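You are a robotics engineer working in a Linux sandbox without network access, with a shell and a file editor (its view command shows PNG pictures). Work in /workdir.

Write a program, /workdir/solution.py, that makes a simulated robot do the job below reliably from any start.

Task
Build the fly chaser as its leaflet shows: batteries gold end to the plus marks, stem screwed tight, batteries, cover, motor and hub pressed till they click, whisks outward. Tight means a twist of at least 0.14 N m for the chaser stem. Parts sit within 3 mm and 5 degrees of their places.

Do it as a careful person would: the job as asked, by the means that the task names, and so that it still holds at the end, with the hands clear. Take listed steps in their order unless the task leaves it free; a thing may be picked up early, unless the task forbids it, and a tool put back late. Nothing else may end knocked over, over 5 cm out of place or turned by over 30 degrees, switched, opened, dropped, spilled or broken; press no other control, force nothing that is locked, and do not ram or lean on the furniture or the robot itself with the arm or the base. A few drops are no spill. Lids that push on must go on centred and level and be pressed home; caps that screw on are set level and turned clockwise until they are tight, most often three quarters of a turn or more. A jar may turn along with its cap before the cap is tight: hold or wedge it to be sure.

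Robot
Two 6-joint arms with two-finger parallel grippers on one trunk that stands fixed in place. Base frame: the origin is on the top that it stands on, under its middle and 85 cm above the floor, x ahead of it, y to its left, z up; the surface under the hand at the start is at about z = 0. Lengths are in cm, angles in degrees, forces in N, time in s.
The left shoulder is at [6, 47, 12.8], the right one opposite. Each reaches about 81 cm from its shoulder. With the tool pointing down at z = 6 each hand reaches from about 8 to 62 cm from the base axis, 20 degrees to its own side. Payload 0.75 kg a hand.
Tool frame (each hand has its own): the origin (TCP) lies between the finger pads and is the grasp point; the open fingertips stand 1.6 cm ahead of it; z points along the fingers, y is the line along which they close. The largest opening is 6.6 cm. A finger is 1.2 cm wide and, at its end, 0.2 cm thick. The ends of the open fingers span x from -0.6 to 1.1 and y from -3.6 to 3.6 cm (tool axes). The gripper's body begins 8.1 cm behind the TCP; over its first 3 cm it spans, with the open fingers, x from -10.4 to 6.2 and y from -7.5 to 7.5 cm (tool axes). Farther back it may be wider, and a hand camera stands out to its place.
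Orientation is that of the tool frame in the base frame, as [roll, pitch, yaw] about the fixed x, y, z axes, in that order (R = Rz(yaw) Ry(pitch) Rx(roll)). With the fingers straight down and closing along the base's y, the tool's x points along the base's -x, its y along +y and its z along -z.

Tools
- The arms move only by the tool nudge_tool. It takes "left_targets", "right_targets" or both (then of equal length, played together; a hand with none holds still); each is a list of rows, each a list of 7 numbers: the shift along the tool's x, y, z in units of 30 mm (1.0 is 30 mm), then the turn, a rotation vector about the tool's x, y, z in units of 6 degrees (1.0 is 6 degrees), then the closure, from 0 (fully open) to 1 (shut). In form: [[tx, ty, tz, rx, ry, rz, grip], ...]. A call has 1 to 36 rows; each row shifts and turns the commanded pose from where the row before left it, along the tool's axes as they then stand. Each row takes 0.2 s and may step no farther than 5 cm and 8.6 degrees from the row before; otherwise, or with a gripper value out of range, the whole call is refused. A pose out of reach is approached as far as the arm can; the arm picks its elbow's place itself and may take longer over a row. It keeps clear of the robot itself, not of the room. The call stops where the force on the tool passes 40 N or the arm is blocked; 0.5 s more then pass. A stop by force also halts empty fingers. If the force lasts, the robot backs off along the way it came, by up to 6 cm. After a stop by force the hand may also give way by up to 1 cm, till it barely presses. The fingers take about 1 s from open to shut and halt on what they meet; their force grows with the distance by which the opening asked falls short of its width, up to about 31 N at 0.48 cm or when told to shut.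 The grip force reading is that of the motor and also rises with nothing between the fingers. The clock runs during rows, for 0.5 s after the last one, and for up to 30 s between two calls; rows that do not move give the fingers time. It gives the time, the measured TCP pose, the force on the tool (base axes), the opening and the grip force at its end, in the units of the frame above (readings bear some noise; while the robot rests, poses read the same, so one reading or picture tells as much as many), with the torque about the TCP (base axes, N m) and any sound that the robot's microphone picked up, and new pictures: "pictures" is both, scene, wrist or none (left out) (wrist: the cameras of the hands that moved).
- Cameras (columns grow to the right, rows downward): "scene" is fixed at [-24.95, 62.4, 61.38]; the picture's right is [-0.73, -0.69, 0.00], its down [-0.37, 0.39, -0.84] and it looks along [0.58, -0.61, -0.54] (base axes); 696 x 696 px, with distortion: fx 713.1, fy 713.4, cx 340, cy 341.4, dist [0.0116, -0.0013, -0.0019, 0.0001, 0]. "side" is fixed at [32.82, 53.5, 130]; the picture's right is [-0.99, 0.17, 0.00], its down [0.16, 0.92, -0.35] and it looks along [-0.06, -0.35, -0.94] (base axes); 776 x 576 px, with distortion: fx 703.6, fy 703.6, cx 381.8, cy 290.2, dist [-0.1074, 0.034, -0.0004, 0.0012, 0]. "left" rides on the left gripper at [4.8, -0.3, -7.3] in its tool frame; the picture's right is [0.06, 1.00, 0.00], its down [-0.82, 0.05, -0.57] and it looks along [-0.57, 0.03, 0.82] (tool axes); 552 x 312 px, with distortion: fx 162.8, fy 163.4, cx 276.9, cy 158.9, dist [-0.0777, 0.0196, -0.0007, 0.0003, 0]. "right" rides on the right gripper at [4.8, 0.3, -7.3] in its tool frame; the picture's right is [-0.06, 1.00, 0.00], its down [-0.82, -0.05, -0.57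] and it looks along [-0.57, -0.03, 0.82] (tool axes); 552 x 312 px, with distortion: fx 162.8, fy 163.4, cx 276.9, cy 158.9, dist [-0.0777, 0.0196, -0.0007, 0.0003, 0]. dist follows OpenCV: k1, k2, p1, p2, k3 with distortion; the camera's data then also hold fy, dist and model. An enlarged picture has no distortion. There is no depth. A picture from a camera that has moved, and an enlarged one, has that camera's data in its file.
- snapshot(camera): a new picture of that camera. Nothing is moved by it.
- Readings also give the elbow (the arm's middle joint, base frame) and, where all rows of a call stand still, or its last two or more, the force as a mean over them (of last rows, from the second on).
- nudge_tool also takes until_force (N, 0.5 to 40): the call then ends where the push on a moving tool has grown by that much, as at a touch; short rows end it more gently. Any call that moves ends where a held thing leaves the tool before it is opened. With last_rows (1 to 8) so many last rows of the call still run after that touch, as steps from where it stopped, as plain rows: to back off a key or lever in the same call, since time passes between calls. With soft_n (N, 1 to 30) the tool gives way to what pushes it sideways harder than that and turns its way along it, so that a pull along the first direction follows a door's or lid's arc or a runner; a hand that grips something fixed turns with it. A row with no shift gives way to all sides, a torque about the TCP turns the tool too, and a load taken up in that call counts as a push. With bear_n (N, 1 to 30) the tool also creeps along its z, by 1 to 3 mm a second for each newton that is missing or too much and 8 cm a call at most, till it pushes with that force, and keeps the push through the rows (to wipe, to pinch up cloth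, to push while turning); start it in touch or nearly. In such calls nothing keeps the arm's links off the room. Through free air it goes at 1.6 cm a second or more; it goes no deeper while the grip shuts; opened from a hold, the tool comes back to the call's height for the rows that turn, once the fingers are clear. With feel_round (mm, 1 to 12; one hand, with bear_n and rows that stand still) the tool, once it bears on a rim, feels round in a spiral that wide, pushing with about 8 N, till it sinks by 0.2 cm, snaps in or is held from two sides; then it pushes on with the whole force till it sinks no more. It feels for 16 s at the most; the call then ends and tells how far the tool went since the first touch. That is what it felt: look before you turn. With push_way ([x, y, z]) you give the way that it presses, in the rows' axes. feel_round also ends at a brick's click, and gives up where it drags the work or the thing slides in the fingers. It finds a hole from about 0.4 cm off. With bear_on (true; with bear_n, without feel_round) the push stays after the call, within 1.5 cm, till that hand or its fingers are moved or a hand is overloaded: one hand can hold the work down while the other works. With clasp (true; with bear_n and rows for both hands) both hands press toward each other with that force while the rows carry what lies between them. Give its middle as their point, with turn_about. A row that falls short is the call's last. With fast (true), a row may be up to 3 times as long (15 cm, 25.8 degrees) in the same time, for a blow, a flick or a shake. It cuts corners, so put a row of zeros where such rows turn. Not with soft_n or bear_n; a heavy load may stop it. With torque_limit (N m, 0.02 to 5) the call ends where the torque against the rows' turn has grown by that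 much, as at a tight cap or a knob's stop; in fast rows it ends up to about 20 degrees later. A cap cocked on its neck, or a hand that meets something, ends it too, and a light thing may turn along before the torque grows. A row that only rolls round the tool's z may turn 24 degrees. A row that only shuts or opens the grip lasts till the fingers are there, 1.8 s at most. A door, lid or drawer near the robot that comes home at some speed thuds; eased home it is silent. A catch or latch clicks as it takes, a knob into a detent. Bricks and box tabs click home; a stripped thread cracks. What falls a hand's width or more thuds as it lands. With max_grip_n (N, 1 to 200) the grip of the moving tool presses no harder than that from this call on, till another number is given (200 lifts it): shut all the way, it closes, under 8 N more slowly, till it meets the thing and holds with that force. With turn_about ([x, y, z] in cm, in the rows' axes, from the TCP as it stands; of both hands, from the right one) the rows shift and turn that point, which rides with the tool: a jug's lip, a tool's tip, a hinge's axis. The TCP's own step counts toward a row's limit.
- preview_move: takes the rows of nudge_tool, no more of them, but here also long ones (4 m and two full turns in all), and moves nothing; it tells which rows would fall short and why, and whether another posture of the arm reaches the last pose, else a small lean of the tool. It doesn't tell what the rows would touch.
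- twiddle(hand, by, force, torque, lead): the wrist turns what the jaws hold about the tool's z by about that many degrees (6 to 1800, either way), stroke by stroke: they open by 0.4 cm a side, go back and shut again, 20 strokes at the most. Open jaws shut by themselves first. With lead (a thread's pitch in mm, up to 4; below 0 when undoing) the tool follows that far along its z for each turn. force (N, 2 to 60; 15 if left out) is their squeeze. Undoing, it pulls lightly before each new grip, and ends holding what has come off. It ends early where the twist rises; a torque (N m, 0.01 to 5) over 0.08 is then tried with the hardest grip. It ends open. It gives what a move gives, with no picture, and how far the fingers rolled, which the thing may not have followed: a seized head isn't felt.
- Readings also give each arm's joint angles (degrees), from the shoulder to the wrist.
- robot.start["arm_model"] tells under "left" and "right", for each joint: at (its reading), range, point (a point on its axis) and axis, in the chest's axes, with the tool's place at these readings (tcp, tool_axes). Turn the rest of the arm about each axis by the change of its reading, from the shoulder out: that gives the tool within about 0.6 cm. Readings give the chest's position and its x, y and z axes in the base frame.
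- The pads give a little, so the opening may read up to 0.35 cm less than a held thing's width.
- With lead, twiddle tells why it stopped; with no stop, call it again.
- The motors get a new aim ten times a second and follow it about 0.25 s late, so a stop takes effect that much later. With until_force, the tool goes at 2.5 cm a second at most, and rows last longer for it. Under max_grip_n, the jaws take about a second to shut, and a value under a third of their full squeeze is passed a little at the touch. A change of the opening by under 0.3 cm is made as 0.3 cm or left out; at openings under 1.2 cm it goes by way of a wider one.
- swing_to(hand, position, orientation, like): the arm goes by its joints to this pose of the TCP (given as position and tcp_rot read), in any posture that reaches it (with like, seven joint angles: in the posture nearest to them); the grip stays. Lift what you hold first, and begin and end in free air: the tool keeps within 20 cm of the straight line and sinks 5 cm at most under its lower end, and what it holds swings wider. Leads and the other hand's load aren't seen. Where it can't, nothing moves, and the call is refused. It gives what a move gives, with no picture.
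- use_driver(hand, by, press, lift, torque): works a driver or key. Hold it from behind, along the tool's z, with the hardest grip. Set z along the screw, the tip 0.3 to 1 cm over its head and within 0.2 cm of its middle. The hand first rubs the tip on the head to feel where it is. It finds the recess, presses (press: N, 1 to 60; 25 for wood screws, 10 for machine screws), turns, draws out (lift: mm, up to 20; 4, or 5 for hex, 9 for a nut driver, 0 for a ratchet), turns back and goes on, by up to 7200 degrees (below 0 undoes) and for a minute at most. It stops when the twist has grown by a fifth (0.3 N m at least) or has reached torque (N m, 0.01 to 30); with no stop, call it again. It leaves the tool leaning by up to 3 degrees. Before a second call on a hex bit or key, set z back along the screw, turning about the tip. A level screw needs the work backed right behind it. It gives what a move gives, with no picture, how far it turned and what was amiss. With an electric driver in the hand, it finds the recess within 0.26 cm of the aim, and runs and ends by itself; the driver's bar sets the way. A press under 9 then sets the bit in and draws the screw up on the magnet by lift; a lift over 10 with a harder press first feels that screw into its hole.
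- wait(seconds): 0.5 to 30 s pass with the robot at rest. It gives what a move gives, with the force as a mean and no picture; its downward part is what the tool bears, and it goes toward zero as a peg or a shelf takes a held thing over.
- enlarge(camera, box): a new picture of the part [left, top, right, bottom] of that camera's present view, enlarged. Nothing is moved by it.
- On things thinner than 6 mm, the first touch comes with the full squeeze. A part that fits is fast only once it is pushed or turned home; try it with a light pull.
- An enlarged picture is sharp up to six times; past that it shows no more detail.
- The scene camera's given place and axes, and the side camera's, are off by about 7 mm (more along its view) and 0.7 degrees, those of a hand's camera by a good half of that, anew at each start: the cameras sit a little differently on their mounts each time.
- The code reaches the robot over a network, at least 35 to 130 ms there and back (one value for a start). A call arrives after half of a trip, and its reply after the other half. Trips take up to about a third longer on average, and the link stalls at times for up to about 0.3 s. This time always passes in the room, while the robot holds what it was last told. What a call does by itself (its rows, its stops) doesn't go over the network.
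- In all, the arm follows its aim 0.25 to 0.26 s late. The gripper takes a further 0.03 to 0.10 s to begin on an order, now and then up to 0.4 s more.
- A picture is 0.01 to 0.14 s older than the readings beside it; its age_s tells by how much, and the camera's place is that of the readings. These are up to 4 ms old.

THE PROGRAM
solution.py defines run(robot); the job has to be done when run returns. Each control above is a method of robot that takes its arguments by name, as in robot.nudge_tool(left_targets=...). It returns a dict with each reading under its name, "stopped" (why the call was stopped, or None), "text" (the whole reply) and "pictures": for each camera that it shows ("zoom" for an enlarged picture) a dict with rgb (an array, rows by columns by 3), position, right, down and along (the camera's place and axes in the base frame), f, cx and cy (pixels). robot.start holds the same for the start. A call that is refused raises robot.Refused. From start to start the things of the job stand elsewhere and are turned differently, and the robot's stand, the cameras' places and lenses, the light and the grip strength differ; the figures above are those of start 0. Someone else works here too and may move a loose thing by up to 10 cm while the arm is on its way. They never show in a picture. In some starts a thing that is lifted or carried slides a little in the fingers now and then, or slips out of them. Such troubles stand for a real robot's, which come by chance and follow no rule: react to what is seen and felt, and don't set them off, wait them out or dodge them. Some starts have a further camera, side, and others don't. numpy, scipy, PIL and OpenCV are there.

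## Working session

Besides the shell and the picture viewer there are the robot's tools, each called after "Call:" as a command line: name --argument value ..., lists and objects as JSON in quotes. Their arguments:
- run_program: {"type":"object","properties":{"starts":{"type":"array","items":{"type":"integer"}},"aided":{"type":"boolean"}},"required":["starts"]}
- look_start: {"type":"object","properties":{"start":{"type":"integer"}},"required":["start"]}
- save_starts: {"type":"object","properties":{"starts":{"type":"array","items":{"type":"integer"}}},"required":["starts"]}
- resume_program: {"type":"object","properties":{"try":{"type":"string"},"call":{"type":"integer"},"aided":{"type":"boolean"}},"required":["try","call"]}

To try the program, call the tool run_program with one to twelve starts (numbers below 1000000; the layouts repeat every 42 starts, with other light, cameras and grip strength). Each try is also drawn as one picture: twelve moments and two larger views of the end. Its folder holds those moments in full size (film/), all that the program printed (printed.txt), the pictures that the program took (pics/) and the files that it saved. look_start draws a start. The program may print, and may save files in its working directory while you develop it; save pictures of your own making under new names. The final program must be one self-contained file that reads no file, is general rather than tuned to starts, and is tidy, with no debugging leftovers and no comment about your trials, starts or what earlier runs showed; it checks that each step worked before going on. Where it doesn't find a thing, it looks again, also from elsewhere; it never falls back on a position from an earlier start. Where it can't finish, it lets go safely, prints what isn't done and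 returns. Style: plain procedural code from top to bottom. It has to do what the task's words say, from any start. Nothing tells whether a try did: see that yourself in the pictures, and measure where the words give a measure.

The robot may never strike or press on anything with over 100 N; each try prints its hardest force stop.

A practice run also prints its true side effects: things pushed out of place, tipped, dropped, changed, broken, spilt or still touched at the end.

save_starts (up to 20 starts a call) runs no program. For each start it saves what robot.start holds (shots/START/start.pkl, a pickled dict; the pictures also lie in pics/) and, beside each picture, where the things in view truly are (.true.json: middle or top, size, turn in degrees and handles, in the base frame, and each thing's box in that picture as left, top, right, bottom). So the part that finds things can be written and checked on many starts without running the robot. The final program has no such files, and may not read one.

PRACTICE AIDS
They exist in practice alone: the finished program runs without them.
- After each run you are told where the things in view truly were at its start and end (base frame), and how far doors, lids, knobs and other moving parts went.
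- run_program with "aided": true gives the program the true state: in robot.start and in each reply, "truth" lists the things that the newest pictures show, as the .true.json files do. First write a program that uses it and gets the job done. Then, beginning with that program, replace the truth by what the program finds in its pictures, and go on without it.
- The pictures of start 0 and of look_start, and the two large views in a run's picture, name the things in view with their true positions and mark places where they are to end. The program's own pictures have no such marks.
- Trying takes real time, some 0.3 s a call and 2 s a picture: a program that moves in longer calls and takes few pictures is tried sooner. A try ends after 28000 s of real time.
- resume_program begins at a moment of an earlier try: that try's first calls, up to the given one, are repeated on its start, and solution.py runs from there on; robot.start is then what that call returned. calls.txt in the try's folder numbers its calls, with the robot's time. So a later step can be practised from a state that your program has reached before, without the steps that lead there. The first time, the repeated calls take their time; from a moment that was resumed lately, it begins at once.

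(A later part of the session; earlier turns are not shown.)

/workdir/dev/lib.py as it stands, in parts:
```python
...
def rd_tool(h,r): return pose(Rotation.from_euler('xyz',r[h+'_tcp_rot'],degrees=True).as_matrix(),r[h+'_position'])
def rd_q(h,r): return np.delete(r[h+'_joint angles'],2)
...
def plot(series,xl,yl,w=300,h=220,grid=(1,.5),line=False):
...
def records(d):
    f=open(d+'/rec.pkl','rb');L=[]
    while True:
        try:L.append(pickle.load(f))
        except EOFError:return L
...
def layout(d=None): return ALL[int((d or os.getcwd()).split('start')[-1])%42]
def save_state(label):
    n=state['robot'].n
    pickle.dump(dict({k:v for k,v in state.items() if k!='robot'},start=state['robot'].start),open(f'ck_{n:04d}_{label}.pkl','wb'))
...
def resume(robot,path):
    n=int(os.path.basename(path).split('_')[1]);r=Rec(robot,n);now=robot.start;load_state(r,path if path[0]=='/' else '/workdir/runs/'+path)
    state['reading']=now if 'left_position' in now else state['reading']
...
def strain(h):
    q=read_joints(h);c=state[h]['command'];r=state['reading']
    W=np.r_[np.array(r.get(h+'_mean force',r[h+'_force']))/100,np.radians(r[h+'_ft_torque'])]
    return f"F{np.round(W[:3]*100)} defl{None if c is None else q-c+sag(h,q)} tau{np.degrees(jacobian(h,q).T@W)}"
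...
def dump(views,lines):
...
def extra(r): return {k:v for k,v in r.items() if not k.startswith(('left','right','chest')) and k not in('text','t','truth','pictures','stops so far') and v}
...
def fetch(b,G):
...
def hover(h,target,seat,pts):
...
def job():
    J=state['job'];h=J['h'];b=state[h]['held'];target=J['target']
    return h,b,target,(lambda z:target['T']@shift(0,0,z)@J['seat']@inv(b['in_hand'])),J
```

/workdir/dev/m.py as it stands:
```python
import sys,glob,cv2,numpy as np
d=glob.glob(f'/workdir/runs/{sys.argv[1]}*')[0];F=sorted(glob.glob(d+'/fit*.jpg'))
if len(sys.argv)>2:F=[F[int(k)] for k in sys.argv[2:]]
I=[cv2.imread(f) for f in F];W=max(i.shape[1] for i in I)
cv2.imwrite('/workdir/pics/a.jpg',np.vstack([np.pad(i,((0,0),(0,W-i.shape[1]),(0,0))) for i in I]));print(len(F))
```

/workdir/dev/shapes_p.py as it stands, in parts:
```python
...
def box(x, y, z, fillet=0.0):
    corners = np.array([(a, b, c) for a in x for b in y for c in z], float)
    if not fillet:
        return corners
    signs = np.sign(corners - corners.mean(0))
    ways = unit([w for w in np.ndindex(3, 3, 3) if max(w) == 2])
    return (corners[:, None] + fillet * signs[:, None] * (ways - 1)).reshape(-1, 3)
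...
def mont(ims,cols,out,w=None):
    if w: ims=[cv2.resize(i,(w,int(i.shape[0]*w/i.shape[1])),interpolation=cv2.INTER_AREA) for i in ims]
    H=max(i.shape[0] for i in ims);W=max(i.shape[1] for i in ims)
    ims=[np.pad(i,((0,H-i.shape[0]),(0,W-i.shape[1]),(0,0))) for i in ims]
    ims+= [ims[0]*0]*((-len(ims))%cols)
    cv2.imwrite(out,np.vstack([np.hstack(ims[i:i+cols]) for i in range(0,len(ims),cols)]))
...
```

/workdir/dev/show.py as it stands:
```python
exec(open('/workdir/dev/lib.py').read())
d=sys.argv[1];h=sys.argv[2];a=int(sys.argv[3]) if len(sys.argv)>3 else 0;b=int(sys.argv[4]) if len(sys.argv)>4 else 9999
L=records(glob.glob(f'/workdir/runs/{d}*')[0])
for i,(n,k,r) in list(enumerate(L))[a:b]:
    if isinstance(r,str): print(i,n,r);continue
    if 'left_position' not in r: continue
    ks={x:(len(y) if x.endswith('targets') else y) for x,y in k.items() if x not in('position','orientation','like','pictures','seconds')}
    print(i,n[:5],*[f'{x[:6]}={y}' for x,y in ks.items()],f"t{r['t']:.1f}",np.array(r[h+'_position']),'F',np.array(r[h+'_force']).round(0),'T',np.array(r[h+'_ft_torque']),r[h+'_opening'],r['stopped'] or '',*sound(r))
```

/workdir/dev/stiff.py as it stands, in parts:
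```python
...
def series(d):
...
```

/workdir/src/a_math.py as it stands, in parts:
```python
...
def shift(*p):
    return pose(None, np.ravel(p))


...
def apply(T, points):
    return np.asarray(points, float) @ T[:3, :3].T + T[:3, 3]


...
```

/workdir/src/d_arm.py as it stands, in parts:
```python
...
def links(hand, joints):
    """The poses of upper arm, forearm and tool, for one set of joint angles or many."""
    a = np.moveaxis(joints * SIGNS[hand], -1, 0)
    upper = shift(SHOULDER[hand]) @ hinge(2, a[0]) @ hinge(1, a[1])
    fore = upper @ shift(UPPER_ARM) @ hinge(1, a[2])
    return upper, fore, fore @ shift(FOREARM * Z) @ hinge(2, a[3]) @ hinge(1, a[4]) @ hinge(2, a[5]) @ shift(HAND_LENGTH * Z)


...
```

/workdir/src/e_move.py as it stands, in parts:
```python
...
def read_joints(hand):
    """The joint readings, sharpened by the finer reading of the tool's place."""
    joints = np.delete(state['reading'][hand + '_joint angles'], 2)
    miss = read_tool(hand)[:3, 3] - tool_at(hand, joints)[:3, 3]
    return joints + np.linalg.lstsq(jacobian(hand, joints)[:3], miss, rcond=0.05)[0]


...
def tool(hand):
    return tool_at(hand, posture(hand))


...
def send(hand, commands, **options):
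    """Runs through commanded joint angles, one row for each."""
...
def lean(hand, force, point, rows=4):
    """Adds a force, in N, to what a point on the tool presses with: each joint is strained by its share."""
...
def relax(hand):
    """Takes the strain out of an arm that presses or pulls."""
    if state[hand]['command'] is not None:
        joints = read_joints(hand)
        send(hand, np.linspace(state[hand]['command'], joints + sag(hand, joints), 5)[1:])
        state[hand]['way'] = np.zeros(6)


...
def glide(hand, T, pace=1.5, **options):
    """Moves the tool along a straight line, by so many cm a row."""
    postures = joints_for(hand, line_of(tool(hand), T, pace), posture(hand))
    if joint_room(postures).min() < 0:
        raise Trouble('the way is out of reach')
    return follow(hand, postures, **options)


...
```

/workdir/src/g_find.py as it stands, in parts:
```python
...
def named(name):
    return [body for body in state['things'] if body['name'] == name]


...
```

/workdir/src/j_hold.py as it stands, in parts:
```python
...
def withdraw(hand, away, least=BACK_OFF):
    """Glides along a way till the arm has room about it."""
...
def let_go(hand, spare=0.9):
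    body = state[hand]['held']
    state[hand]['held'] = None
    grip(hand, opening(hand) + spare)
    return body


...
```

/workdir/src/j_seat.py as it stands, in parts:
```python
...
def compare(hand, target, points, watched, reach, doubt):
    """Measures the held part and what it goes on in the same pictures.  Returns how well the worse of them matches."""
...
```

View /workdir/pics/a.jpg

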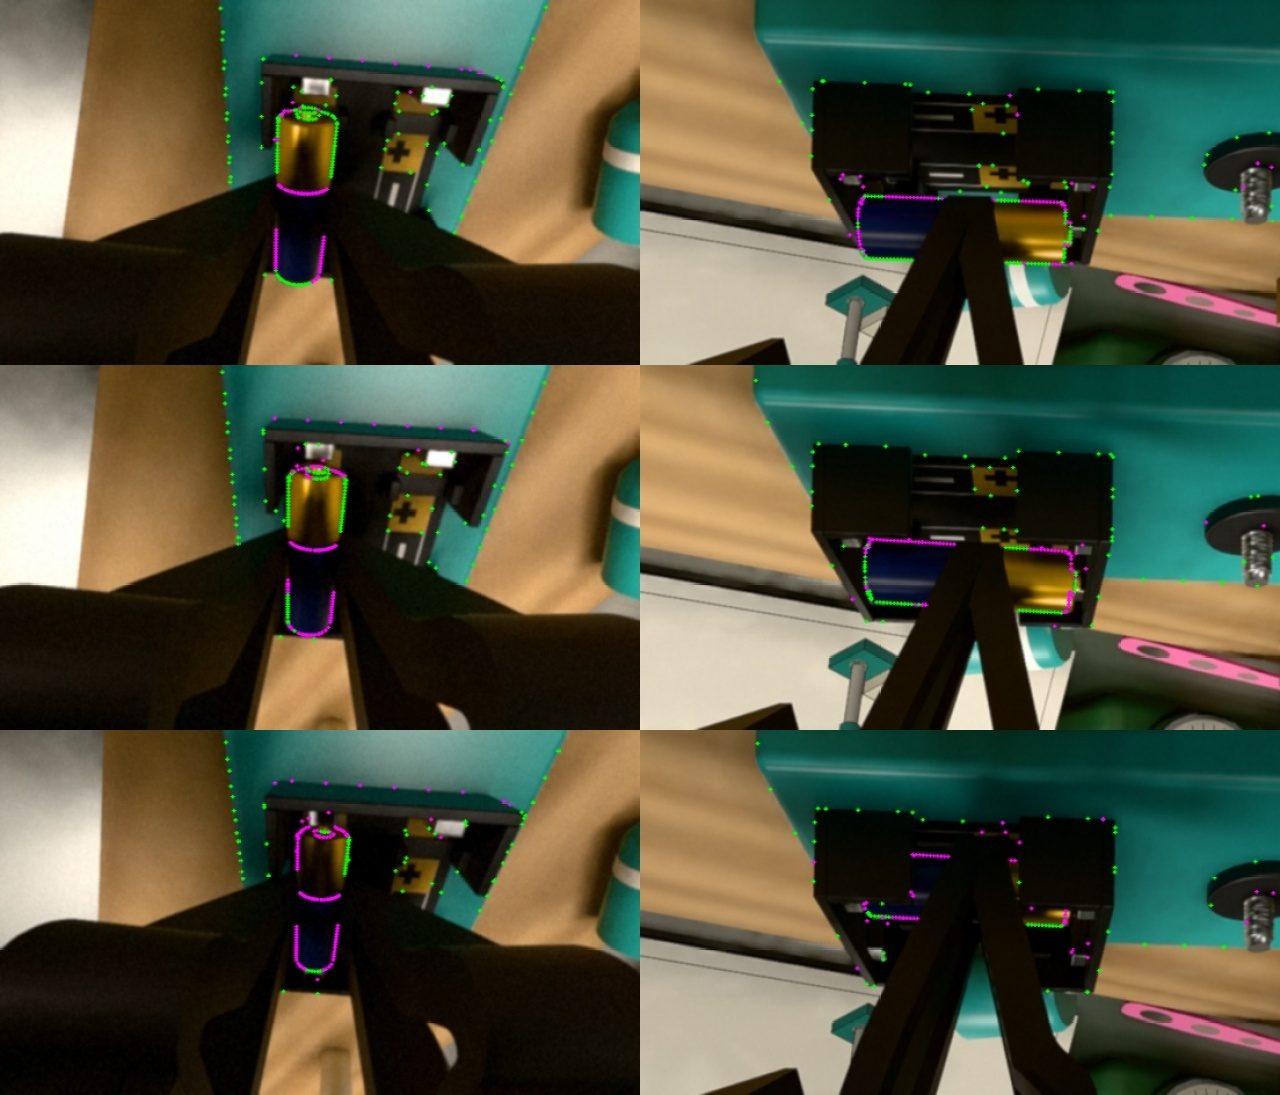

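```bash
cd /workdir; ls runs/025*/ck*; cat >> dev/lib.py <<'E'
def pushtest(n=6,step=5):
    h,b,target,at,J=job();tip=apply(b['in_hand'],JOINTS[b['name']]['tip'])
    r=glide(h,at(0),.25);print(gap(at(0),tool(h)),strain(h)[:17],extra(r))
    for k in range(n):
        if r['stopped'] or r.get('heard'):break
        r=lean(h,-step*target['T'][:3,2],tip);print(gap(at(0),tool(h)),strain(h)[:17],extra(r))
    compare(h,target,J['pts'],J['w'],14,(0.2,2));print('seat miss',gap(target['T']@J['seat'],b['T']))
E
cat > solution.py <<'E'
exec(open('/workdir/dev/lib.py').read())
def run(robot):
    resume(robot,glob.glob('/workdir/runs/025_start18/ck*bat1*')[0]);th=layout()
    base=named('base')[0];b=max(named('battery'),key=lambda b:b['T'][1,3]);seat=JOINTS['battery']['seats'][0]
    h=fetch(b,[base['T']@seat])
    hover(h,base,seat,box(3.5,1.5,(-1,3)));pushtest()
    relax(h);let_go(h,.6);withdraw(h,Z);save_state('bat2')
    b=named('cover')[0];seat=JOINTS['cover']['seats'][0]
    h=fetch(b,[base['T']@seat])
    hover(h,base,seat,box(4.5,4.5,(0,5)));save_state('hover');pushtest()
    relax(h);let_go(h,.6);withdraw(h,Z);save_state('cover')
E
```

```text
runs/025_start18/ck_0146_hover.pkl
runs/025_start18/ck_0159_bat1.pkl
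```

Call:
resume_program --try "025_start18" --call 159 --aided true

```text
start 18: the program ran to its end; ended at 269 s after 121 calls; force stops 1, the hardest at 40 N; side effects: none; picture: runs/026_start18/film.png
truly, at the start (base frame, cm): fly chaser base middle [29.7, 2.5, 2.9], turned 115.0 degrees; pink fly whisk middle [32.2, 22.4, 2.4], turned -90.0 degrees; pink fly whisk middle [43.5, 20.4, 0.9], turned -70.0 degrees; chaser battery middle [23.1, 35.1, 0.7], turned -14.0 degrees; chaser battery middle [24.8, 21.6, 1.7], turned -89.0 degrees; battery cover middle [23.1, -15.7, 2.8], turned -27.0 degrees; chaser stem middle [37.7, -14.0, 7.5], turned 90.0 degrees; motor head middle [40.3, 5.4, 2.4], turned -134.0 degrees; red rotor hub middle [23.0, -24.9, 1.6], turned 140.0 degrees; market dial scale pan middle [62.9, 24.2, 20.3], slid to -0.0 (shut 0.0, open 1.6); cookie can lid middle [26.8, 39.2, 0.2], turned 93.0 degrees; market dial scale middle [62.6, 24.3, 8.5], turned -101.0 degrees; small parts board middle [32.2, 1.0, 1.6], turned -90.0 degrees; label printer roll cover middle [58.3, 42.0, 10.4], turned to -0.0 degrees (shut 0.0, open 100.0); label printer middle [53.2, 42.0, 5.1], turned -90.0 degrees; empty cookie can middle [27.0, 49.0, 5.0], turned 90.0 degrees
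truly, at the end (base frame, cm): fly chaser base middle [29.7, 2.5, 2.9], turned 115.0 degrees; pink fly whisk middle [32.2, 22.4, 2.4], turned -90.0 degrees; pink fly whisk middle [43.6, 20.4, 0.9], turned -70.0 degrees; chaser battery middle [32.4, 0.4, 4.1], turned 115.0 degrees; chaser battery middle [29.5, -0.9, 4.1], turned 114.0 degrees; battery cover middle [30.8, 0.1, 6.1], turned 115.0 degrees; chaser stem middle [37.7, -14.0, 7.5], turned 90.0 degrees; motor head middle [40.3, 5.4, 2.4], turned -134.0 degrees; red rotor hub middle [23.0, -24.9, 1.6], turned 140.0 degrees; small parts board middle [32.2, 1.0, 1.6], turned -90.0 degrees; fly chaser leaflet middle [56.8, -9.6, 13.3], turned -92.0 degrees; market dial scale middle [62.6, 24.3, 8.5], turned -101.0 degrees; market dial scale pan middle [62.9, 24.2, 20.3], slid to -0.0 (shut 0.0, open 1.6); cookie can lid middle [26.8, 39.3, 0.2], turned 92.0 degrees; label printer print button middle [51.0, 39.5, 7.8], slid to -0.0 (shut 0.0, open 0.2); label printer middle [53.2, 42.0, 5.1], turned -90.0 degrees
truly, parts that move: market dial scale pan slides from 0 (shut) to 16 (open) mm: -0 at the start, -0 to -0 on the way, -0 at the end; label printer roll cover turns from 0 (shut) to 100 (open) degrees: -0 at the start, -0 to -0 on the way, -0 at the end; impulse bag sealer press arm turns from -24 (shut) to 0 (open) degrees: -24 at the start, -24 to -24 on the way, -24 at the end; label printer print button slides from 0 (shut) to 2 (open) mm: -0 at the start, -0 to -0 on the way, -0 at the end
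yaw 0 tilt 7/124
plan left 10.1 [-0.21  0.2  -0.96]
   hover 0.85 [ 0.06 -0.02  0.04  2.11 -1.07  0.23]
   at [-0.08  0.07 -0.01 -0.02 -0.32  0.08]
   shut 1.29 32.5
   held 0.78 [ 0.02 -0.08  0.02 -7.55  0.24  1.01] [0.01 0.   0.02 1.3  0.33 0.09]
watch True
   cmp 0.71 0.77 held [-0.03 -0.01  0.07  0.4  -0.25  0.08] on [ 0.02  0.    0.04 -0.24 -0.03  0.13]
   cmp 0.65 0.73 held [-0.01  0.    0.02  0.19 -0.21  0.67] on [ 0.01  0.01 -0.    0.15 -0.1  -0.11]
   cmp 0.7 0.72 held [ 0.03 -0.01 -0.04 -0.13  0.2  -0.25] on [-0.03  0.02  0.02 -0.06  0.03 -0.03]
hover miss [-0.01  0.    0.07  0.28 -0.15  0.6 ]
[-0.01 -0.08  0.32 -0.24 -0.09 -0.22] F[ 1. -2.  4.] de {}
[-0.03 -0.05  0.05 -0.17  0.03 -0.29] F[-0.  2.  8.] de {}
[-0.03 -0.05  0.04 -0.16  0.03 -0.29] F[-3.  4. 13.] de {}
[-0.02  0.    0.   -0.22  0.09 -0.21] F[ 2. -6. 22.] de {'heard': 'snap'}
   cmp 0.5 0.66 held [-0.18  0.04  0.16  0.03 -2.75  0.55] on [ 0.02 -0.02 -0.08  0.35 -0.14 -0.23]
seat miss [ 0.08 -0.08 -0.05 -2.93 -0.93 -0.77]
cover    m0.70 d[-0.93  0.06  0.05] yaw -180 tilt 0/0
plan right 0.7 [ 0.  0. -1.]
   hover 0.8 [-0.04  0.08 -0.   -0.06 -1.62 -0.19]
   at [ 0.08  0.09  0.21  0.25 -0.14  0.03]
   shut 1.29 33.0
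   held 0.73 [ 0.    0.14  0.04 -0.41  1.67 -0.06] [0.01 0.01 0.01 0.2  0.17 0.09]
watch True
   cmp 0.74 0.62 held [ 0.01  0.   -0.01  0.66 -0.09  0.1 ] on [ 0.01 -0.08  0.02  0.08  0.4  -0.11]
   cmp 0.75 0.64 held [-0.   -0.01 -0.01  0.27  0.01 -0.11] on [ 0.    0.    0.04 -0.36 -0.21  0.07]
   cmp 0.75 0.63 held [ 0.    0.   -0.   -0.   -0.03 -0.03] on [ 0.02  0.   -0.01 -0.03 -0.06 -0.05]
hover miss [-0.1   0.08 -0.19  0.19  0.09  0.07]
[-0.37  0.61  1.13  1.41 -0.55  0.8 ] F[ 2.  6. 13.] de {}
[-0.36  0.61  1.12  1.48 -0.49  0.73] F[ 2.  6. 19.] de {}
[-0.35  0.61  1.11  1.51 -0.51  0.82] F[ 3.  9. 26.] de {}
[-0.33  0.6   1.09  1.47 -0.51  0.9 ] F[-4. -6. 26.] de {}
[-0.32  0.57  1.09  1.42 -0.45  0.87] F[ 1.  4. 34.] de {}
[-0.3   0.56  1.06  1.36 -0.66  0.87] F[ 0.  1. -0.] de {'stopped': 'stopped in row 4 (right hand): the force on the tool passed its limit at 40 N (the readings are from after the stop); the commanded pose is now the measured one', 'stopped in row 4 (right hand)': 'the force on the tool passed its limit at 40 N (the readings are from after the stop); the commanded pose is now the measured one'}
   cmp 0.74 0.63 held [ 0.73  0.07 -0.21 -1.08 13.75  0.7 ] on [ 0.01 -0.05  0.03 -0.32 -0.16  0.19]
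seat miss [ -0.02   0.01   1.18 -11.24  -5.29   0.  ]
```

```bash
cd /workdir; ls runs/026*/ck*; python dev/m.py 026 4 6 7; python dev/show.py 026 right 100 125
```

```text
runs/026_start18/ck_0219_bat2.pkl
runs/026_start18/ck_0269_hover.pkl
runs/026_start18/ck_0280_cover.pkl
3
102 nudge right_=1 t249.6 [30.64  0.8   9.59] F [-1. -5.  1.] T [-0.03  0.    0.08] 1.29 
103 nudge right_=1 t250.4 [30.53  0.71  9.28] F [ -6. -10.  -2.] T [0.11 0.01 0.09] 1.29 
104 nudge right_=1 t251.2 [30.51  0.89  9.26] F [-1. -2.  1.] T [-0.12 -0.04  0.07] 1.29 
105 nudge right_=1 t251.9 [30.5   0.64  9.26] F [ -5. -12.  -2.] T [ 0.15 -0.03  0.09] 1.29 
106 nudge right_=1 t252.7 [30.5   0.81  9.19] F [ -6. -13.  -2.] T [-0.13 -0.01  0.11] 1.29 
107 nudge right_=1 t253.6 [30.48  0.87  9.16] F [ 8. 14.  1.] T [-0.06 -0.12 -0.09] 1.29 
108 wait t254.7 [30.45  0.84  9.16] F [ 8. 13.  1.] T [-0.11 -0.08 -0.11] 1.29 
111 nudge right_=9 t257.5 [30.16  1.4   8.19] F [ 2.  6. 13.] T [-0.19  0.03 -0.21] 1.29 
112 nudge right_=4 t258.9 [30.18  1.4   8.18] F [ 2.  6. 19.] T [-0.15  0.29 -0.21] 1.29 
113 nudge right_=4 t260.3 [30.19  1.4   8.17] F [ 3.  9. 26.] T [-0.21  0.31 -0.23] 1.29 
114 nudge right_=4 t261.7 [30.21  1.39  8.15] F [-4. -6. 26.] T [ 0.09  0.18 -0.23] 1.29 
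115 nudge right_=4 t263.1 [30.22  1.36  8.14] F [ 1.  4. 34.] T [-0.19  0.35 -0.17] 1.29 
116 nudge right_=4 t264.7 [30.23  1.35  8.12] F [ 0.  1. -0.] T [-0.03 -0.01  0.03] 1.29 stopped in row 4 (right hand): the force on the tool passed its limit at 40 N (the readings are from after the stop); the commanded pose is now the measured one
117 wait t265.8 [30.23  1.35  8.12] F [-0.  0.  1.] T [ 0.   -0.05 -0.02] 1.29 
120 nudge right_=1 t267.2 [30.27  1.37  8.12] F [1. 2. 0.] T [0.07 0.01 0.01] 1.89 
121 nudge right_=5 t269.0 [30.23  1.51 13.47] F [ 0.  1. -4.] T [ 0.05 -0.07  0.1 ] 1.89 
```

View /workdir/pics/a.jpg

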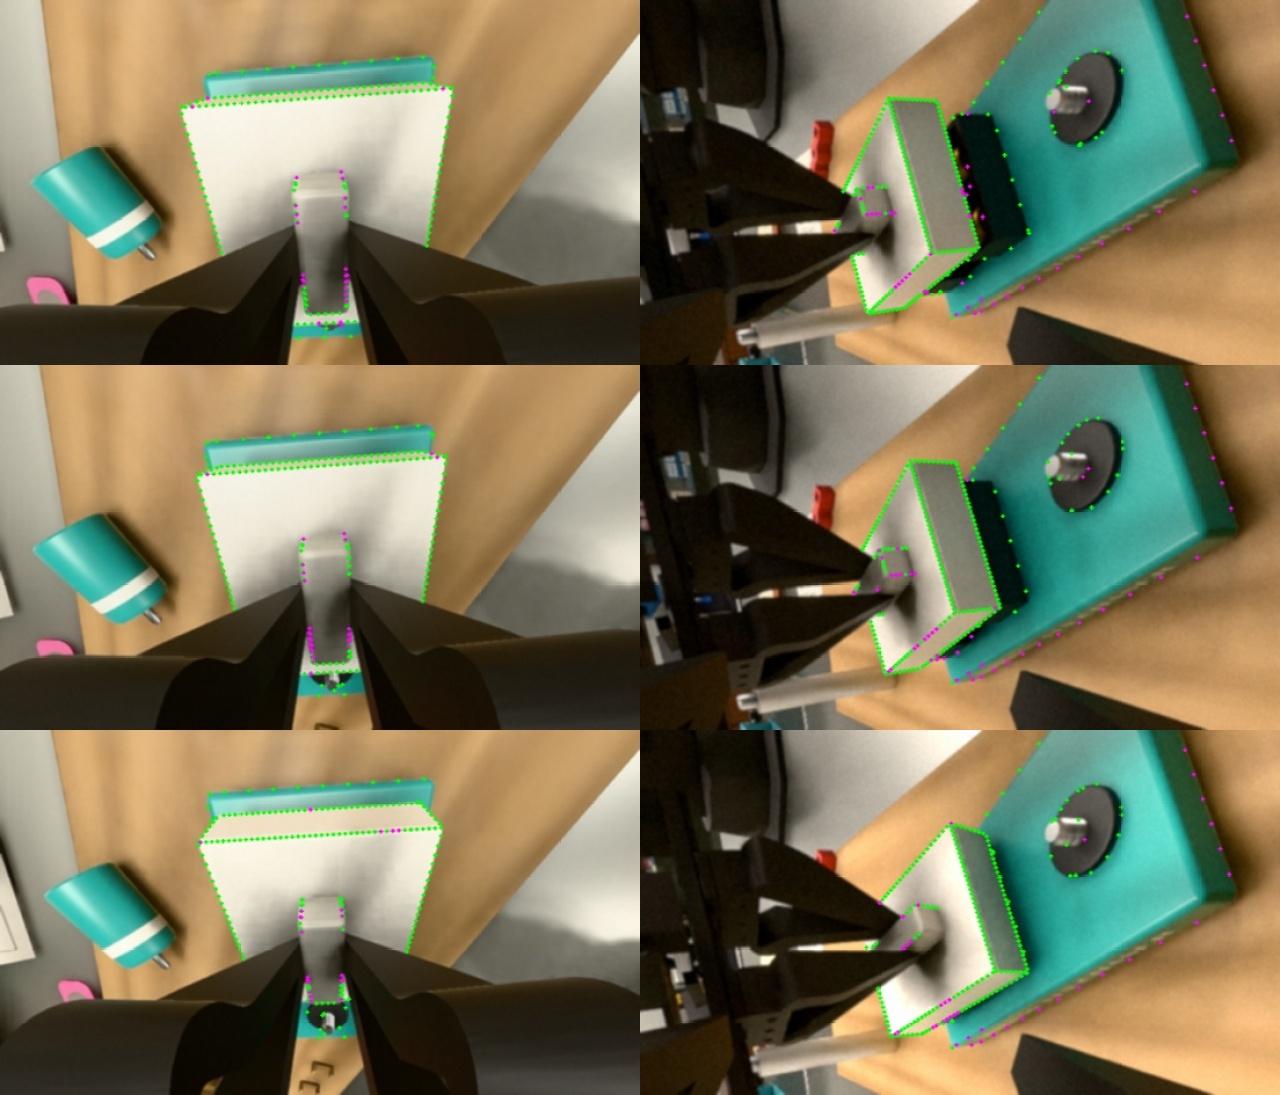

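```bash
cd /workdir; cat > dev/jr.py <<'E'
__name__='m';exec(open('/workdir/dev/stiff.py').read())
S=[s for s in series(glob.glob(f'/workdir/runs/{sys.argv[1]}*')[0]) if s[0]==sys.argv[2]]
a,b=int(sys.argv[3]),int(sys.argv[4])
for p,s in list(zip(S,S[1:]))[a:b]:
    print(s[1][:4],'dcmd',s[3]-p[3],'dq',s[2]-p[2],'defl',s[2]-s[3]+s[5])
E
python dev/jr.py 026 right -26 -4
```

```text
swin dcmd [  -1.6    32.97  -59.01    3.65   26.2  -143.24] dq [  -1.12   32.33  -59.22    3.49   26.41 -143.1 ] defl [ 0.32 -0.41  0.2  -0.19  0.12  0.34]
nudg dcmd [-0.08  0.07  9.55  0.07 -8.99 -0.24] dq [-0.15  0.31  8.21  0.12 -8.64 -0.3 ] defl [ 0.25 -0.18 -1.15 -0.14  0.47  0.28]
nudg dcmd [0. 0. 0. 0. 0. 0.] dq [-0.03  0.04  0.09 -0.01 -0.03  0.  ] defl [ 0.21 -0.14 -1.06 -0.15  0.44  0.28]
swin dcmd [0. 0. 0. 0. 0. 0.] dq [-0.01  0.    0.07 -0.   -0.03  0.  ] defl [ 0.2  -0.14 -0.99 -0.16  0.41  0.28]
swin dcmd [0. 0. 0. 0. 0. 0.] dq [-0.01  0.04 -0.02 -0.   -0.04  0.  ] defl [ 0.19 -0.1  -1.   -0.16  0.37  0.28]
wait dcmd [0. 0. 0. 0. 0. 0.] dq [-0.    0.01  0.03 -0.   -0.02  0.  ] defl [ 0.19 -0.09 -0.97 -0.16  0.36  0.28]
nudg dcmd [-0.28  0.56  0.61  0.72 -0.63 -0.47] dq [-0.17  0.18  0.9   0.91 -0.63 -0.3 ] defl [ 0.3  -0.47 -0.68  0.03  0.35  0.45]
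nudg dcmd [-0.11  0.39 -1.21 -0.43  0.01 -0.17] dq [-0.09  0.52 -0.57 -0.4   0.11 -0.5 ] defl [ 0.32 -0.34 -0.04  0.07  0.46  0.13]
nudg dcmd [ 0.   -0.    0.    0.39  0.33  0.  ] dq [-0.02  0.03 -0.06 -0.01 -0.32  0.  ] defl [ 0.3  -0.31 -0.1  -0.33 -0.2   0.13]
nudg dcmd [-0.   -1.32  1.26  0.21  0.37  0.93] dq [-0.31 -0.19  0.99  0.4   0.08  0.2 ] defl [-0.01  0.82 -0.37 -0.15 -0.49 -0.6 ]
nudg dcmd [ 0.79  0.03 -1.57 -0.43  0.14  0.13] dq [ 0.5  -0.07 -0.39 -0.2   0.3   0.5 ] defl [-0.29  0.71  0.8   0.08 -0.33 -0.23]
nudg dcmd [-0.68  1.23 -0.26  0.01 -0.32 -0.97] dq [-0.05  0.01 -0.16 -0.12 -0.26 -0.5 ] defl [ 0.34 -0.51  0.9  -0.05 -0.27  0.25]
nudg dcmd [ 0.   -0.    0.   -0.21  0.01  0.  ] dq [-0.12 -0.01 -0.21 -0.07  0.19 -0.1 ] defl [ 0.22 -0.52  0.69  0.08 -0.1   0.15]
wait dcmd [0. 0. 0. 0. 0. 0.] dq [-0.    0.02 -0.24 -0.    0.05 -0.1 ] defl [ 0.22 -0.5   0.45  0.08 -0.05  0.05]
nudg dcmd [ 0.56  0.57 -0.43  0.02  0.58  1.12] dq [ 0.01  0.14 -0.09  0.    0.04  0.5 ] defl [-0.34 -0.93  0.78  0.07 -0.59 -0.58]
nudg dcmd [ 0.08  0.43 -0.34  0.01  0.54  0.02] dq [ 0.14  0.53 -0.37 -0.22  0.72  0.3 ] defl [-0.27 -0.84  0.75 -0.16 -0.4  -0.3 ]
nudg dcmd [ 0.    0.   -0.    0.33 -0.34 -0.  ] dq [-0.    0.01  0.03  0.3  -0.47  0.  ] defl [-0.27 -0.83  0.79 -0.19 -0.54 -0.3 ]
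nudg dcmd [ 0.   -0.    0.   -0.45  0.42  0.  ] dq [-0.    0.02 -0.06 -0.3   0.72  0.  ] defl [-0.28 -0.81  0.72 -0.05 -0.23 -0.3 ]
nudg dcmd [ 0.   -0.    0.    0.34 -0.56 -0.  ] dq [ 0.01  0.32 -0.43  0.2   0.02  0.  ] defl [-0.27 -0.49  0.29 -0.19  0.35 -0.3 ]
nudg dcmd [-0.07 -1.61  1.41  0.03 -0.44 -0.88] dq [ 0.01 -0.29  0.58  0.1  -0.77 -0.2 ] defl [-0.19  0.83 -0.53 -0.12  0.02  0.38]
wait dcmd [0. 0. 0. 0. 0. 0.] dq [ 0.01 -0.13  0.24  0.   -0.15  0.  ] defl [-0.17  0.7  -0.29 -0.11 -0.13  0.38]
nudg dcmd [-0.06  2.06  2.51 -0.39 -3.28 -0.08] dq [ 0.54  0.1   1.76  0.02 -3.23 -0.3 ] defl [ 0.43 -1.26 -1.03  0.3  -0.09  0.16]
```

```bash
cd /workdir; python - <<'E'
exec(open('/workdir/dev/lib.py').read())
for d in ('026_start18','023_start20'):
  L=records('runs/'+d)
  for h in HANDS:
    E=[];P=[];Rr=[]
    for n,k,r in L:
        if isinstance(r,str) or 'left_position' not in r:continue
        q=rd_q(h,r);u,f,t=links(h,q);E.append(r[h+'_elbow']-f[:3,3]);P.append(r[h+'_position']-t[:3,3]);Rr.append(gap(t,rd_tool(h,r))[3:])
    print(d,h,[(np.mean(a,0).round(3).tolist(),np.std(a,0).round(3).tolist()) for a in(E,P,Rr)])
L=records('runs/026_start18')
for n,k,r in L[1:40]:
    if 'left_position' in r:print(r['right_position'],r['right_tcp_rot'],r['right_elbow'],r['right_joint angles'])
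E
```

```text
026_start18 left [([0.008, 0.001, -0.003], [0.032, 0.036, 0.029]), ([0.001, -0.005, 0.009], [0.021, 0.02, 0.029]), ([-0.021, -0.006, 0.051], [0.055, 0.059, 0.049])]
026_start18 right [([0.009, 0.006, 0.001], [0.03, 0.029, 0.033]), ([-0.005, 0.002, 0.003], [0.022, 0.021, 0.029]), ([0.02, 0.011, -0.039], [0.053, 0.062, 0.053])]
023_start20 left [([-0.007, -0.015, 0.0], [0.035, 0.037, 0.033]), ([0.0, -0.002, 0.013], [0.018, 0.017, 0.025]), ([-0.038, -0.041, 0.042], [0.054, 0.053, 0.048])]
023_start20 right [([0.01, -0.006, 0.008], [0.036, 0.04, 0.027]), ([0.009, -0.001, 0.002], [0.021, 0.021, 0.026]), ([0.002, -0.014, -0.041], [0.05, 0.054, 0.049])]
[5.48, -14.71, 18.74] [170.6, -27.5, 173.7] [6.0, -46.89, 43.42] [73.8, -11.0, 0.0, 114.9, 29.9, 73.2, 74.3]
[19.04, -23.2, 24.19] [168.7, -9.2, -179.6] [3.29, -50.4, 43.08] [50.8, -19.4, 0.0, 108.5, 14.3, 87.9, 51.1]
[25.06, -37.46, 30.14] [179.7, 3.0, 179.2] [-1.6, -51.0, 42.2] [27.6, -27.5, 0.0, 102.2, -1.2, 102.6, 28.1]
[25.07, -37.56, 30.18] [-180.0, 3.1, 179.1] [-1.6, -51.0, 42.2] [27.6, -27.5, 0.0, 102.1, -1.4, 102.7, 28.1]
[25.08, -37.55, 30.22] [179.9, 3.1, 179.1] [-1.6, -51.0, 42.2] [27.6, -27.6, 0.0, 102.1, -1.4, 102.7, 28.1]
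[25.08, -37.56, 30.23] [179.9, 3.2, 179.1] [-1.6, -51.0, 42.2] [27.6, -27.6, 0.0, 102.1, -1.4, 102.7, 28.1]
[25.09, -37.57, 30.26] [179.9, 3.2, 179.1] [-1.6, -51.0, 42.2] [27.6, -27.6, 0.0, 102.0, -1.4, 102.7, 28.1]
[25.09, -37.57, 30.29] [179.9, 3.2, 179.1] [-1.59, -51.0, 42.08] [27.6, -27.6, 0.0, 102.0, -1.5, 102.7, 28.1]
[25.09, -37.57, 30.3] [179.9, 3.3, 179.1] [-1.59, -51.0, 42.08] [27.6, -27.6, 0.0, 102.0, -1.5, 102.7, 28.1]
[25.07, -37.57, 30.32] [179.8, 3.3, 179.1] [-1.59, -51.0, 42.08] [27.6, -27.6, 0.0, 101.9, -1.5, 102.7, 28.1]
[25.07, -37.57, 30.34] [179.8, 3.4, 179.1] [-1.7, -50.99, 42.09] [27.6, -27.6, 0.0, 101.9, -1.5, 102.8, 28.1]
[25.07, -37.57, 30.35] [179.8, 3.4, 179.1] [-1.7, -50.99, 42.09] [27.6, -27.6, 0.0, 101.9, -1.5, 102.8, 28.1]
[25.07, -37.57, 30.36] [179.8, 3.4, 179.1] [-1.7, -50.99, 42.09] [27.6, -27.7, 0.0, 101.9, -1.5, 102.8, 28.1]
[25.07, -37.57, 30.37] [179.8, 3.4, 179.1] [-1.7, -50.99, 42.09] [27.6, -27.7, 0.0, 101.9, -1.5, 102.8, 28.1]
[25.08, -37.58, 30.36] [179.8, 3.4, 179.1] [-1.7, -50.99, 42.09] [27.6, -27.7, 0.0, 101.8, -1.5, 102.8, 28.1]
[25.08, -37.59, 30.37] [179.8, 3.4, 179.1] [-1.7, -50.99, 42.09] [27.6, -27.7, 0.0, 101.8, -1.5, 102.8, 28.1]
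[25.08, -37.59, 30.38] [179.8, 3.5, 179.2] [-1.7, -50.99, 42.09] [27.6, -27.7, 0.0, 101.8, -1.5, 102.8, 28.1]
[25.08, -37.59, 30.39] [179.8, 3.5, 179.2] [-1.7, -50.99, 42.09] [27.6, -27.7, 0.0, 101.8, -1.5, 102.8, 28.1]
[25.08, -37.59, 30.4] [179.8, 3.5, 179.2] [-1.7, -50.99, 42.09] [27.6, -27.7, 0.0, 101.8, -1.5, 102.8, 28.1]
[25.08, -37.59, 30.41] [179.8, 3.5, 179.2] [-1.7, -50.99, 42.09] [27.6, -27.7, 0.0, 101.8, -1.5, 102.8, 28.1]
[25.08, -37.59, 30.41] [179.8, 3.5, 179.2] [-1.7, -50.99, 42.09] [27.6, -27.7, 0.0, 101.8, -1.5, 102.8, 28.1]
[25.09, -37.58, 30.46] [179.8, 3.5, 179.2] [-1.7, -50.99, 42.09] [27.6, -27.7, 0.0, 101.8, -1.5, 102.8, 28.1]
[30.68, -19.19, 16.14] [138.1, -21.5, 39.8] [9.0, -38.41, 42.02] [70.9, 6.0, 0.0, 107.6, -46.4, 79.8, -126.4]
[21.01, -3.7, 10.7] [135.0, -36.5, 83.1] [6.01, -33.99, 40.49] [90.0, 13.9, 0.0, 114.1, -72.1, 52.2, -109.5]
[21.01, -3.65, 10.68] [134.9, -36.7, 83.5] [6.01, -33.99, 40.49] [90.0, 13.9, 0.0, 114.3, -72.6, 52.0, -109.1]
[21.0, -3.66, 10.65] [134.9, -36.7, 83.5] [6.01, -33.99, 40.49] [90.0, 13.9, 0.0, 114.3, -72.6, 52.0, -109.1]
[20.99, -3.67, 10.64] [134.9, -36.6, 83.5] [6.01, -33.99, 40.49] [90.0, 13.9, 0.0, 114.3, -72.6, 52.0, -109.1]
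[20.99, -3.68, 10.63] [134.9, -36.6, 83.5] [6.01, -33.99, 40.49] [90.0, 13.9, 0.0, 114.3, -72.6, 52.0, -109.1]
[20.99, -3.68, 10.62] [134.9, -36.6, 83.5] [6.01, -33.99, 40.49] [90.0, 13.9, 0.0, 114.3, -72.6, 52.0, -109.1]
[20.99, -3.69, 10.6] [134.9, -36.6, 83.5] [6.01, -33.99, 40.49] [90.0, 13.9, 0.0, 114.3, -72.7, 52.0, -109.1]
[20.98, -3.69, 10.59] [134.9, -36.6, 83.5] [6.01, -33.99, 40.49] [90.0, 13.9, 0.0, 114.4, -72.7, 52.0, -109.1]
[20.96, -3.7, 10.6] [134.9, -36.6, 83.6] [6.01, -33.99, 40.49] [90.0, 13.9, 0.0, 114.4, -72.7, 52.0, -109.1]
```

```bash
cd /workdir; cat > solution.py <<'E'
exec(open('/workdir/dev/lib.py').read())
def run(robot):
    resume(robot,glob.glob('/workdir/runs/026_start18/ck*hover*')[0]);h='right'
    glide(h,shift(0,0,6)@tool(h));D=[]
    sg=np.array([1,1,-1,1,1,1])
    for way,n,st in((1,8,.2),(-1,14,.2),(1,14,.2),(-1,6,.5),(1,24,.1)):
        for k in range(n):
            c=state[h]['command']+way*st*sg;send(h,np.array([c,c]));q=read_joints(h);D.append((c,q,sag(h,q),state['reading']['t']))
    pickle.dump(D,open('loop.pkl','wb'))
E
cat > dev/lp.py <<'E'
exec(open('/workdir/dev/lib.py').read())
D=pickle.load(open(glob.glob(f'/workdir/runs/{sys.argv[1]}*/loop.pkl')[0],'rb'));c,q,g,t=map(np.array,zip(*D));print(np.diff(t).mean(),q[0])
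mont([plot([((c-g-q[0])[:,j],(q-q[0])[:,j])],(-2.5,2.5),(-2.5,2.5),400,400,(.5,.5),True) for j in range(6)],3,'/workdir/pics/a.png')
E
```

```text
(no output)
```

Call:
resume_program --try "026_start18" --call 269 --aided true

```text
start 18: the program ran to its end; ended at 321 s after 67 calls; force stops 0; side effects: fly cover is still touched; picture: runs/027_start18/film.png
truly, at the start (base frame, cm): fly chaser base middle [29.7, 2.5, 2.9], turned 115.0 degrees; pink fly whisk middle [32.2, 22.4, 2.4], turned -90.0 degrees; pink fly whisk middle [43.5, 20.4, 0.9], turned -70.0 degrees; chaser battery middle [23.1, 35.1, 0.7], turned -14.0 degrees; chaser battery middle [24.8, 21.6, 1.7], turned -89.0 degrees; battery cover middle [23.1, -15.7, 2.8], turned -27.0 degrees; chaser stem middle [37.7, -14.0, 7.5], turned 90.0 degrees; motor head middle [40.3, 5.4, 2.4], turned -134.0 degrees; red rotor hub middle [23.0, -24.9, 1.6], turned 140.0 degrees; market dial scale pan middle [62.9, 24.2, 20.3], slid to -0.0 (shut 0.0, open 1.6); cookie can lid middle [26.8, 39.2, 0.2], turned 93.0 degrees; market dial scale middle [62.6, 24.3, 8.5], turned -101.0 degrees; small parts board middle [32.2, 1.0, 1.6], turned -90.0 degrees; label printer roll cover middle [58.3, 42.0, 10.4], turned to -0.0 degrees (shut 0.0, open 100.0); label printer middle [53.2, 42.0, 5.1], turned -90.0 degrees; empty cookie can middle [27.0, 49.0, 5.0], turned 90.0 degrees
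truly, at the end (base frame, cm): fly chaser base middle [29.7, 2.5, 2.9], turned 115.0 degrees; pink fly whisk middle [32.2, 22.4, 2.4], turned -90.0 degrees; pink fly whisk middle [43.6, 20.4, 0.9], turned -70.0 degrees; chaser battery middle [32.4, 0.4, 4.1], turned 115.0 degrees; chaser battery middle [29.5, -0.9, 4.1], turned 114.0 degrees; battery cover middle [29.8, 0.4, 12.3], turned 114.0 degrees; chaser stem middle [37.7, -14.0, 7.5], turned 90.0 degrees; motor head middle [40.3, 5.4, 2.4], turned -134.0 degrees; red rotor hub middle [23.0, -24.9, 1.6], turned 140.0 degrees; small parts board middle [32.2, 1.0, 1.6], turned -90.0 degrees; fly chaser leaflet middle [56.8, -9.6, 13.3], turned -92.0 degrees; market dial scale middle [62.6, 24.3, 8.5], turned -101.0 degrees; market dial scale pan middle [62.9, 24.2, 20.3], slid to -0.0 (shut 0.0, open 1.6); cookie can lid middle [26.8, 39.3, 0.2], turned 92.0 degrees; label printer print button middle [51.0, 39.5, 7.8], slid to -0.0 (shut 0.0, open 0.2); label printer middle [53.2, 42.0, 5.1], turned -90.0 degrees
truly, parts that move: market dial scale pan slides from 0 (shut) to 16 (open) mm: -0 at the start, -0 to -0 on the way, -0 at the end; label printer roll cover turns from 0 (shut) to 100 (open) degrees: -0 at the start, -0 to -0 on the way, -0 at the end; impulse bag sealer press arm turns from -24 (shut) to 0 (open) degrees: -24 at the start, -24 to -24 on the way, -24 at the end; label printer print button slides from 0 (shut) to 2 (open) mm: -0 at the start, -0 to -0 on the way, -0 at the end
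```

```bash
cd /workdir; python dev/lp.py 027
```

```text
0.9815384615384617 [ 63.    37.04  49.1    0.6   90.97 -51.3 ]
```

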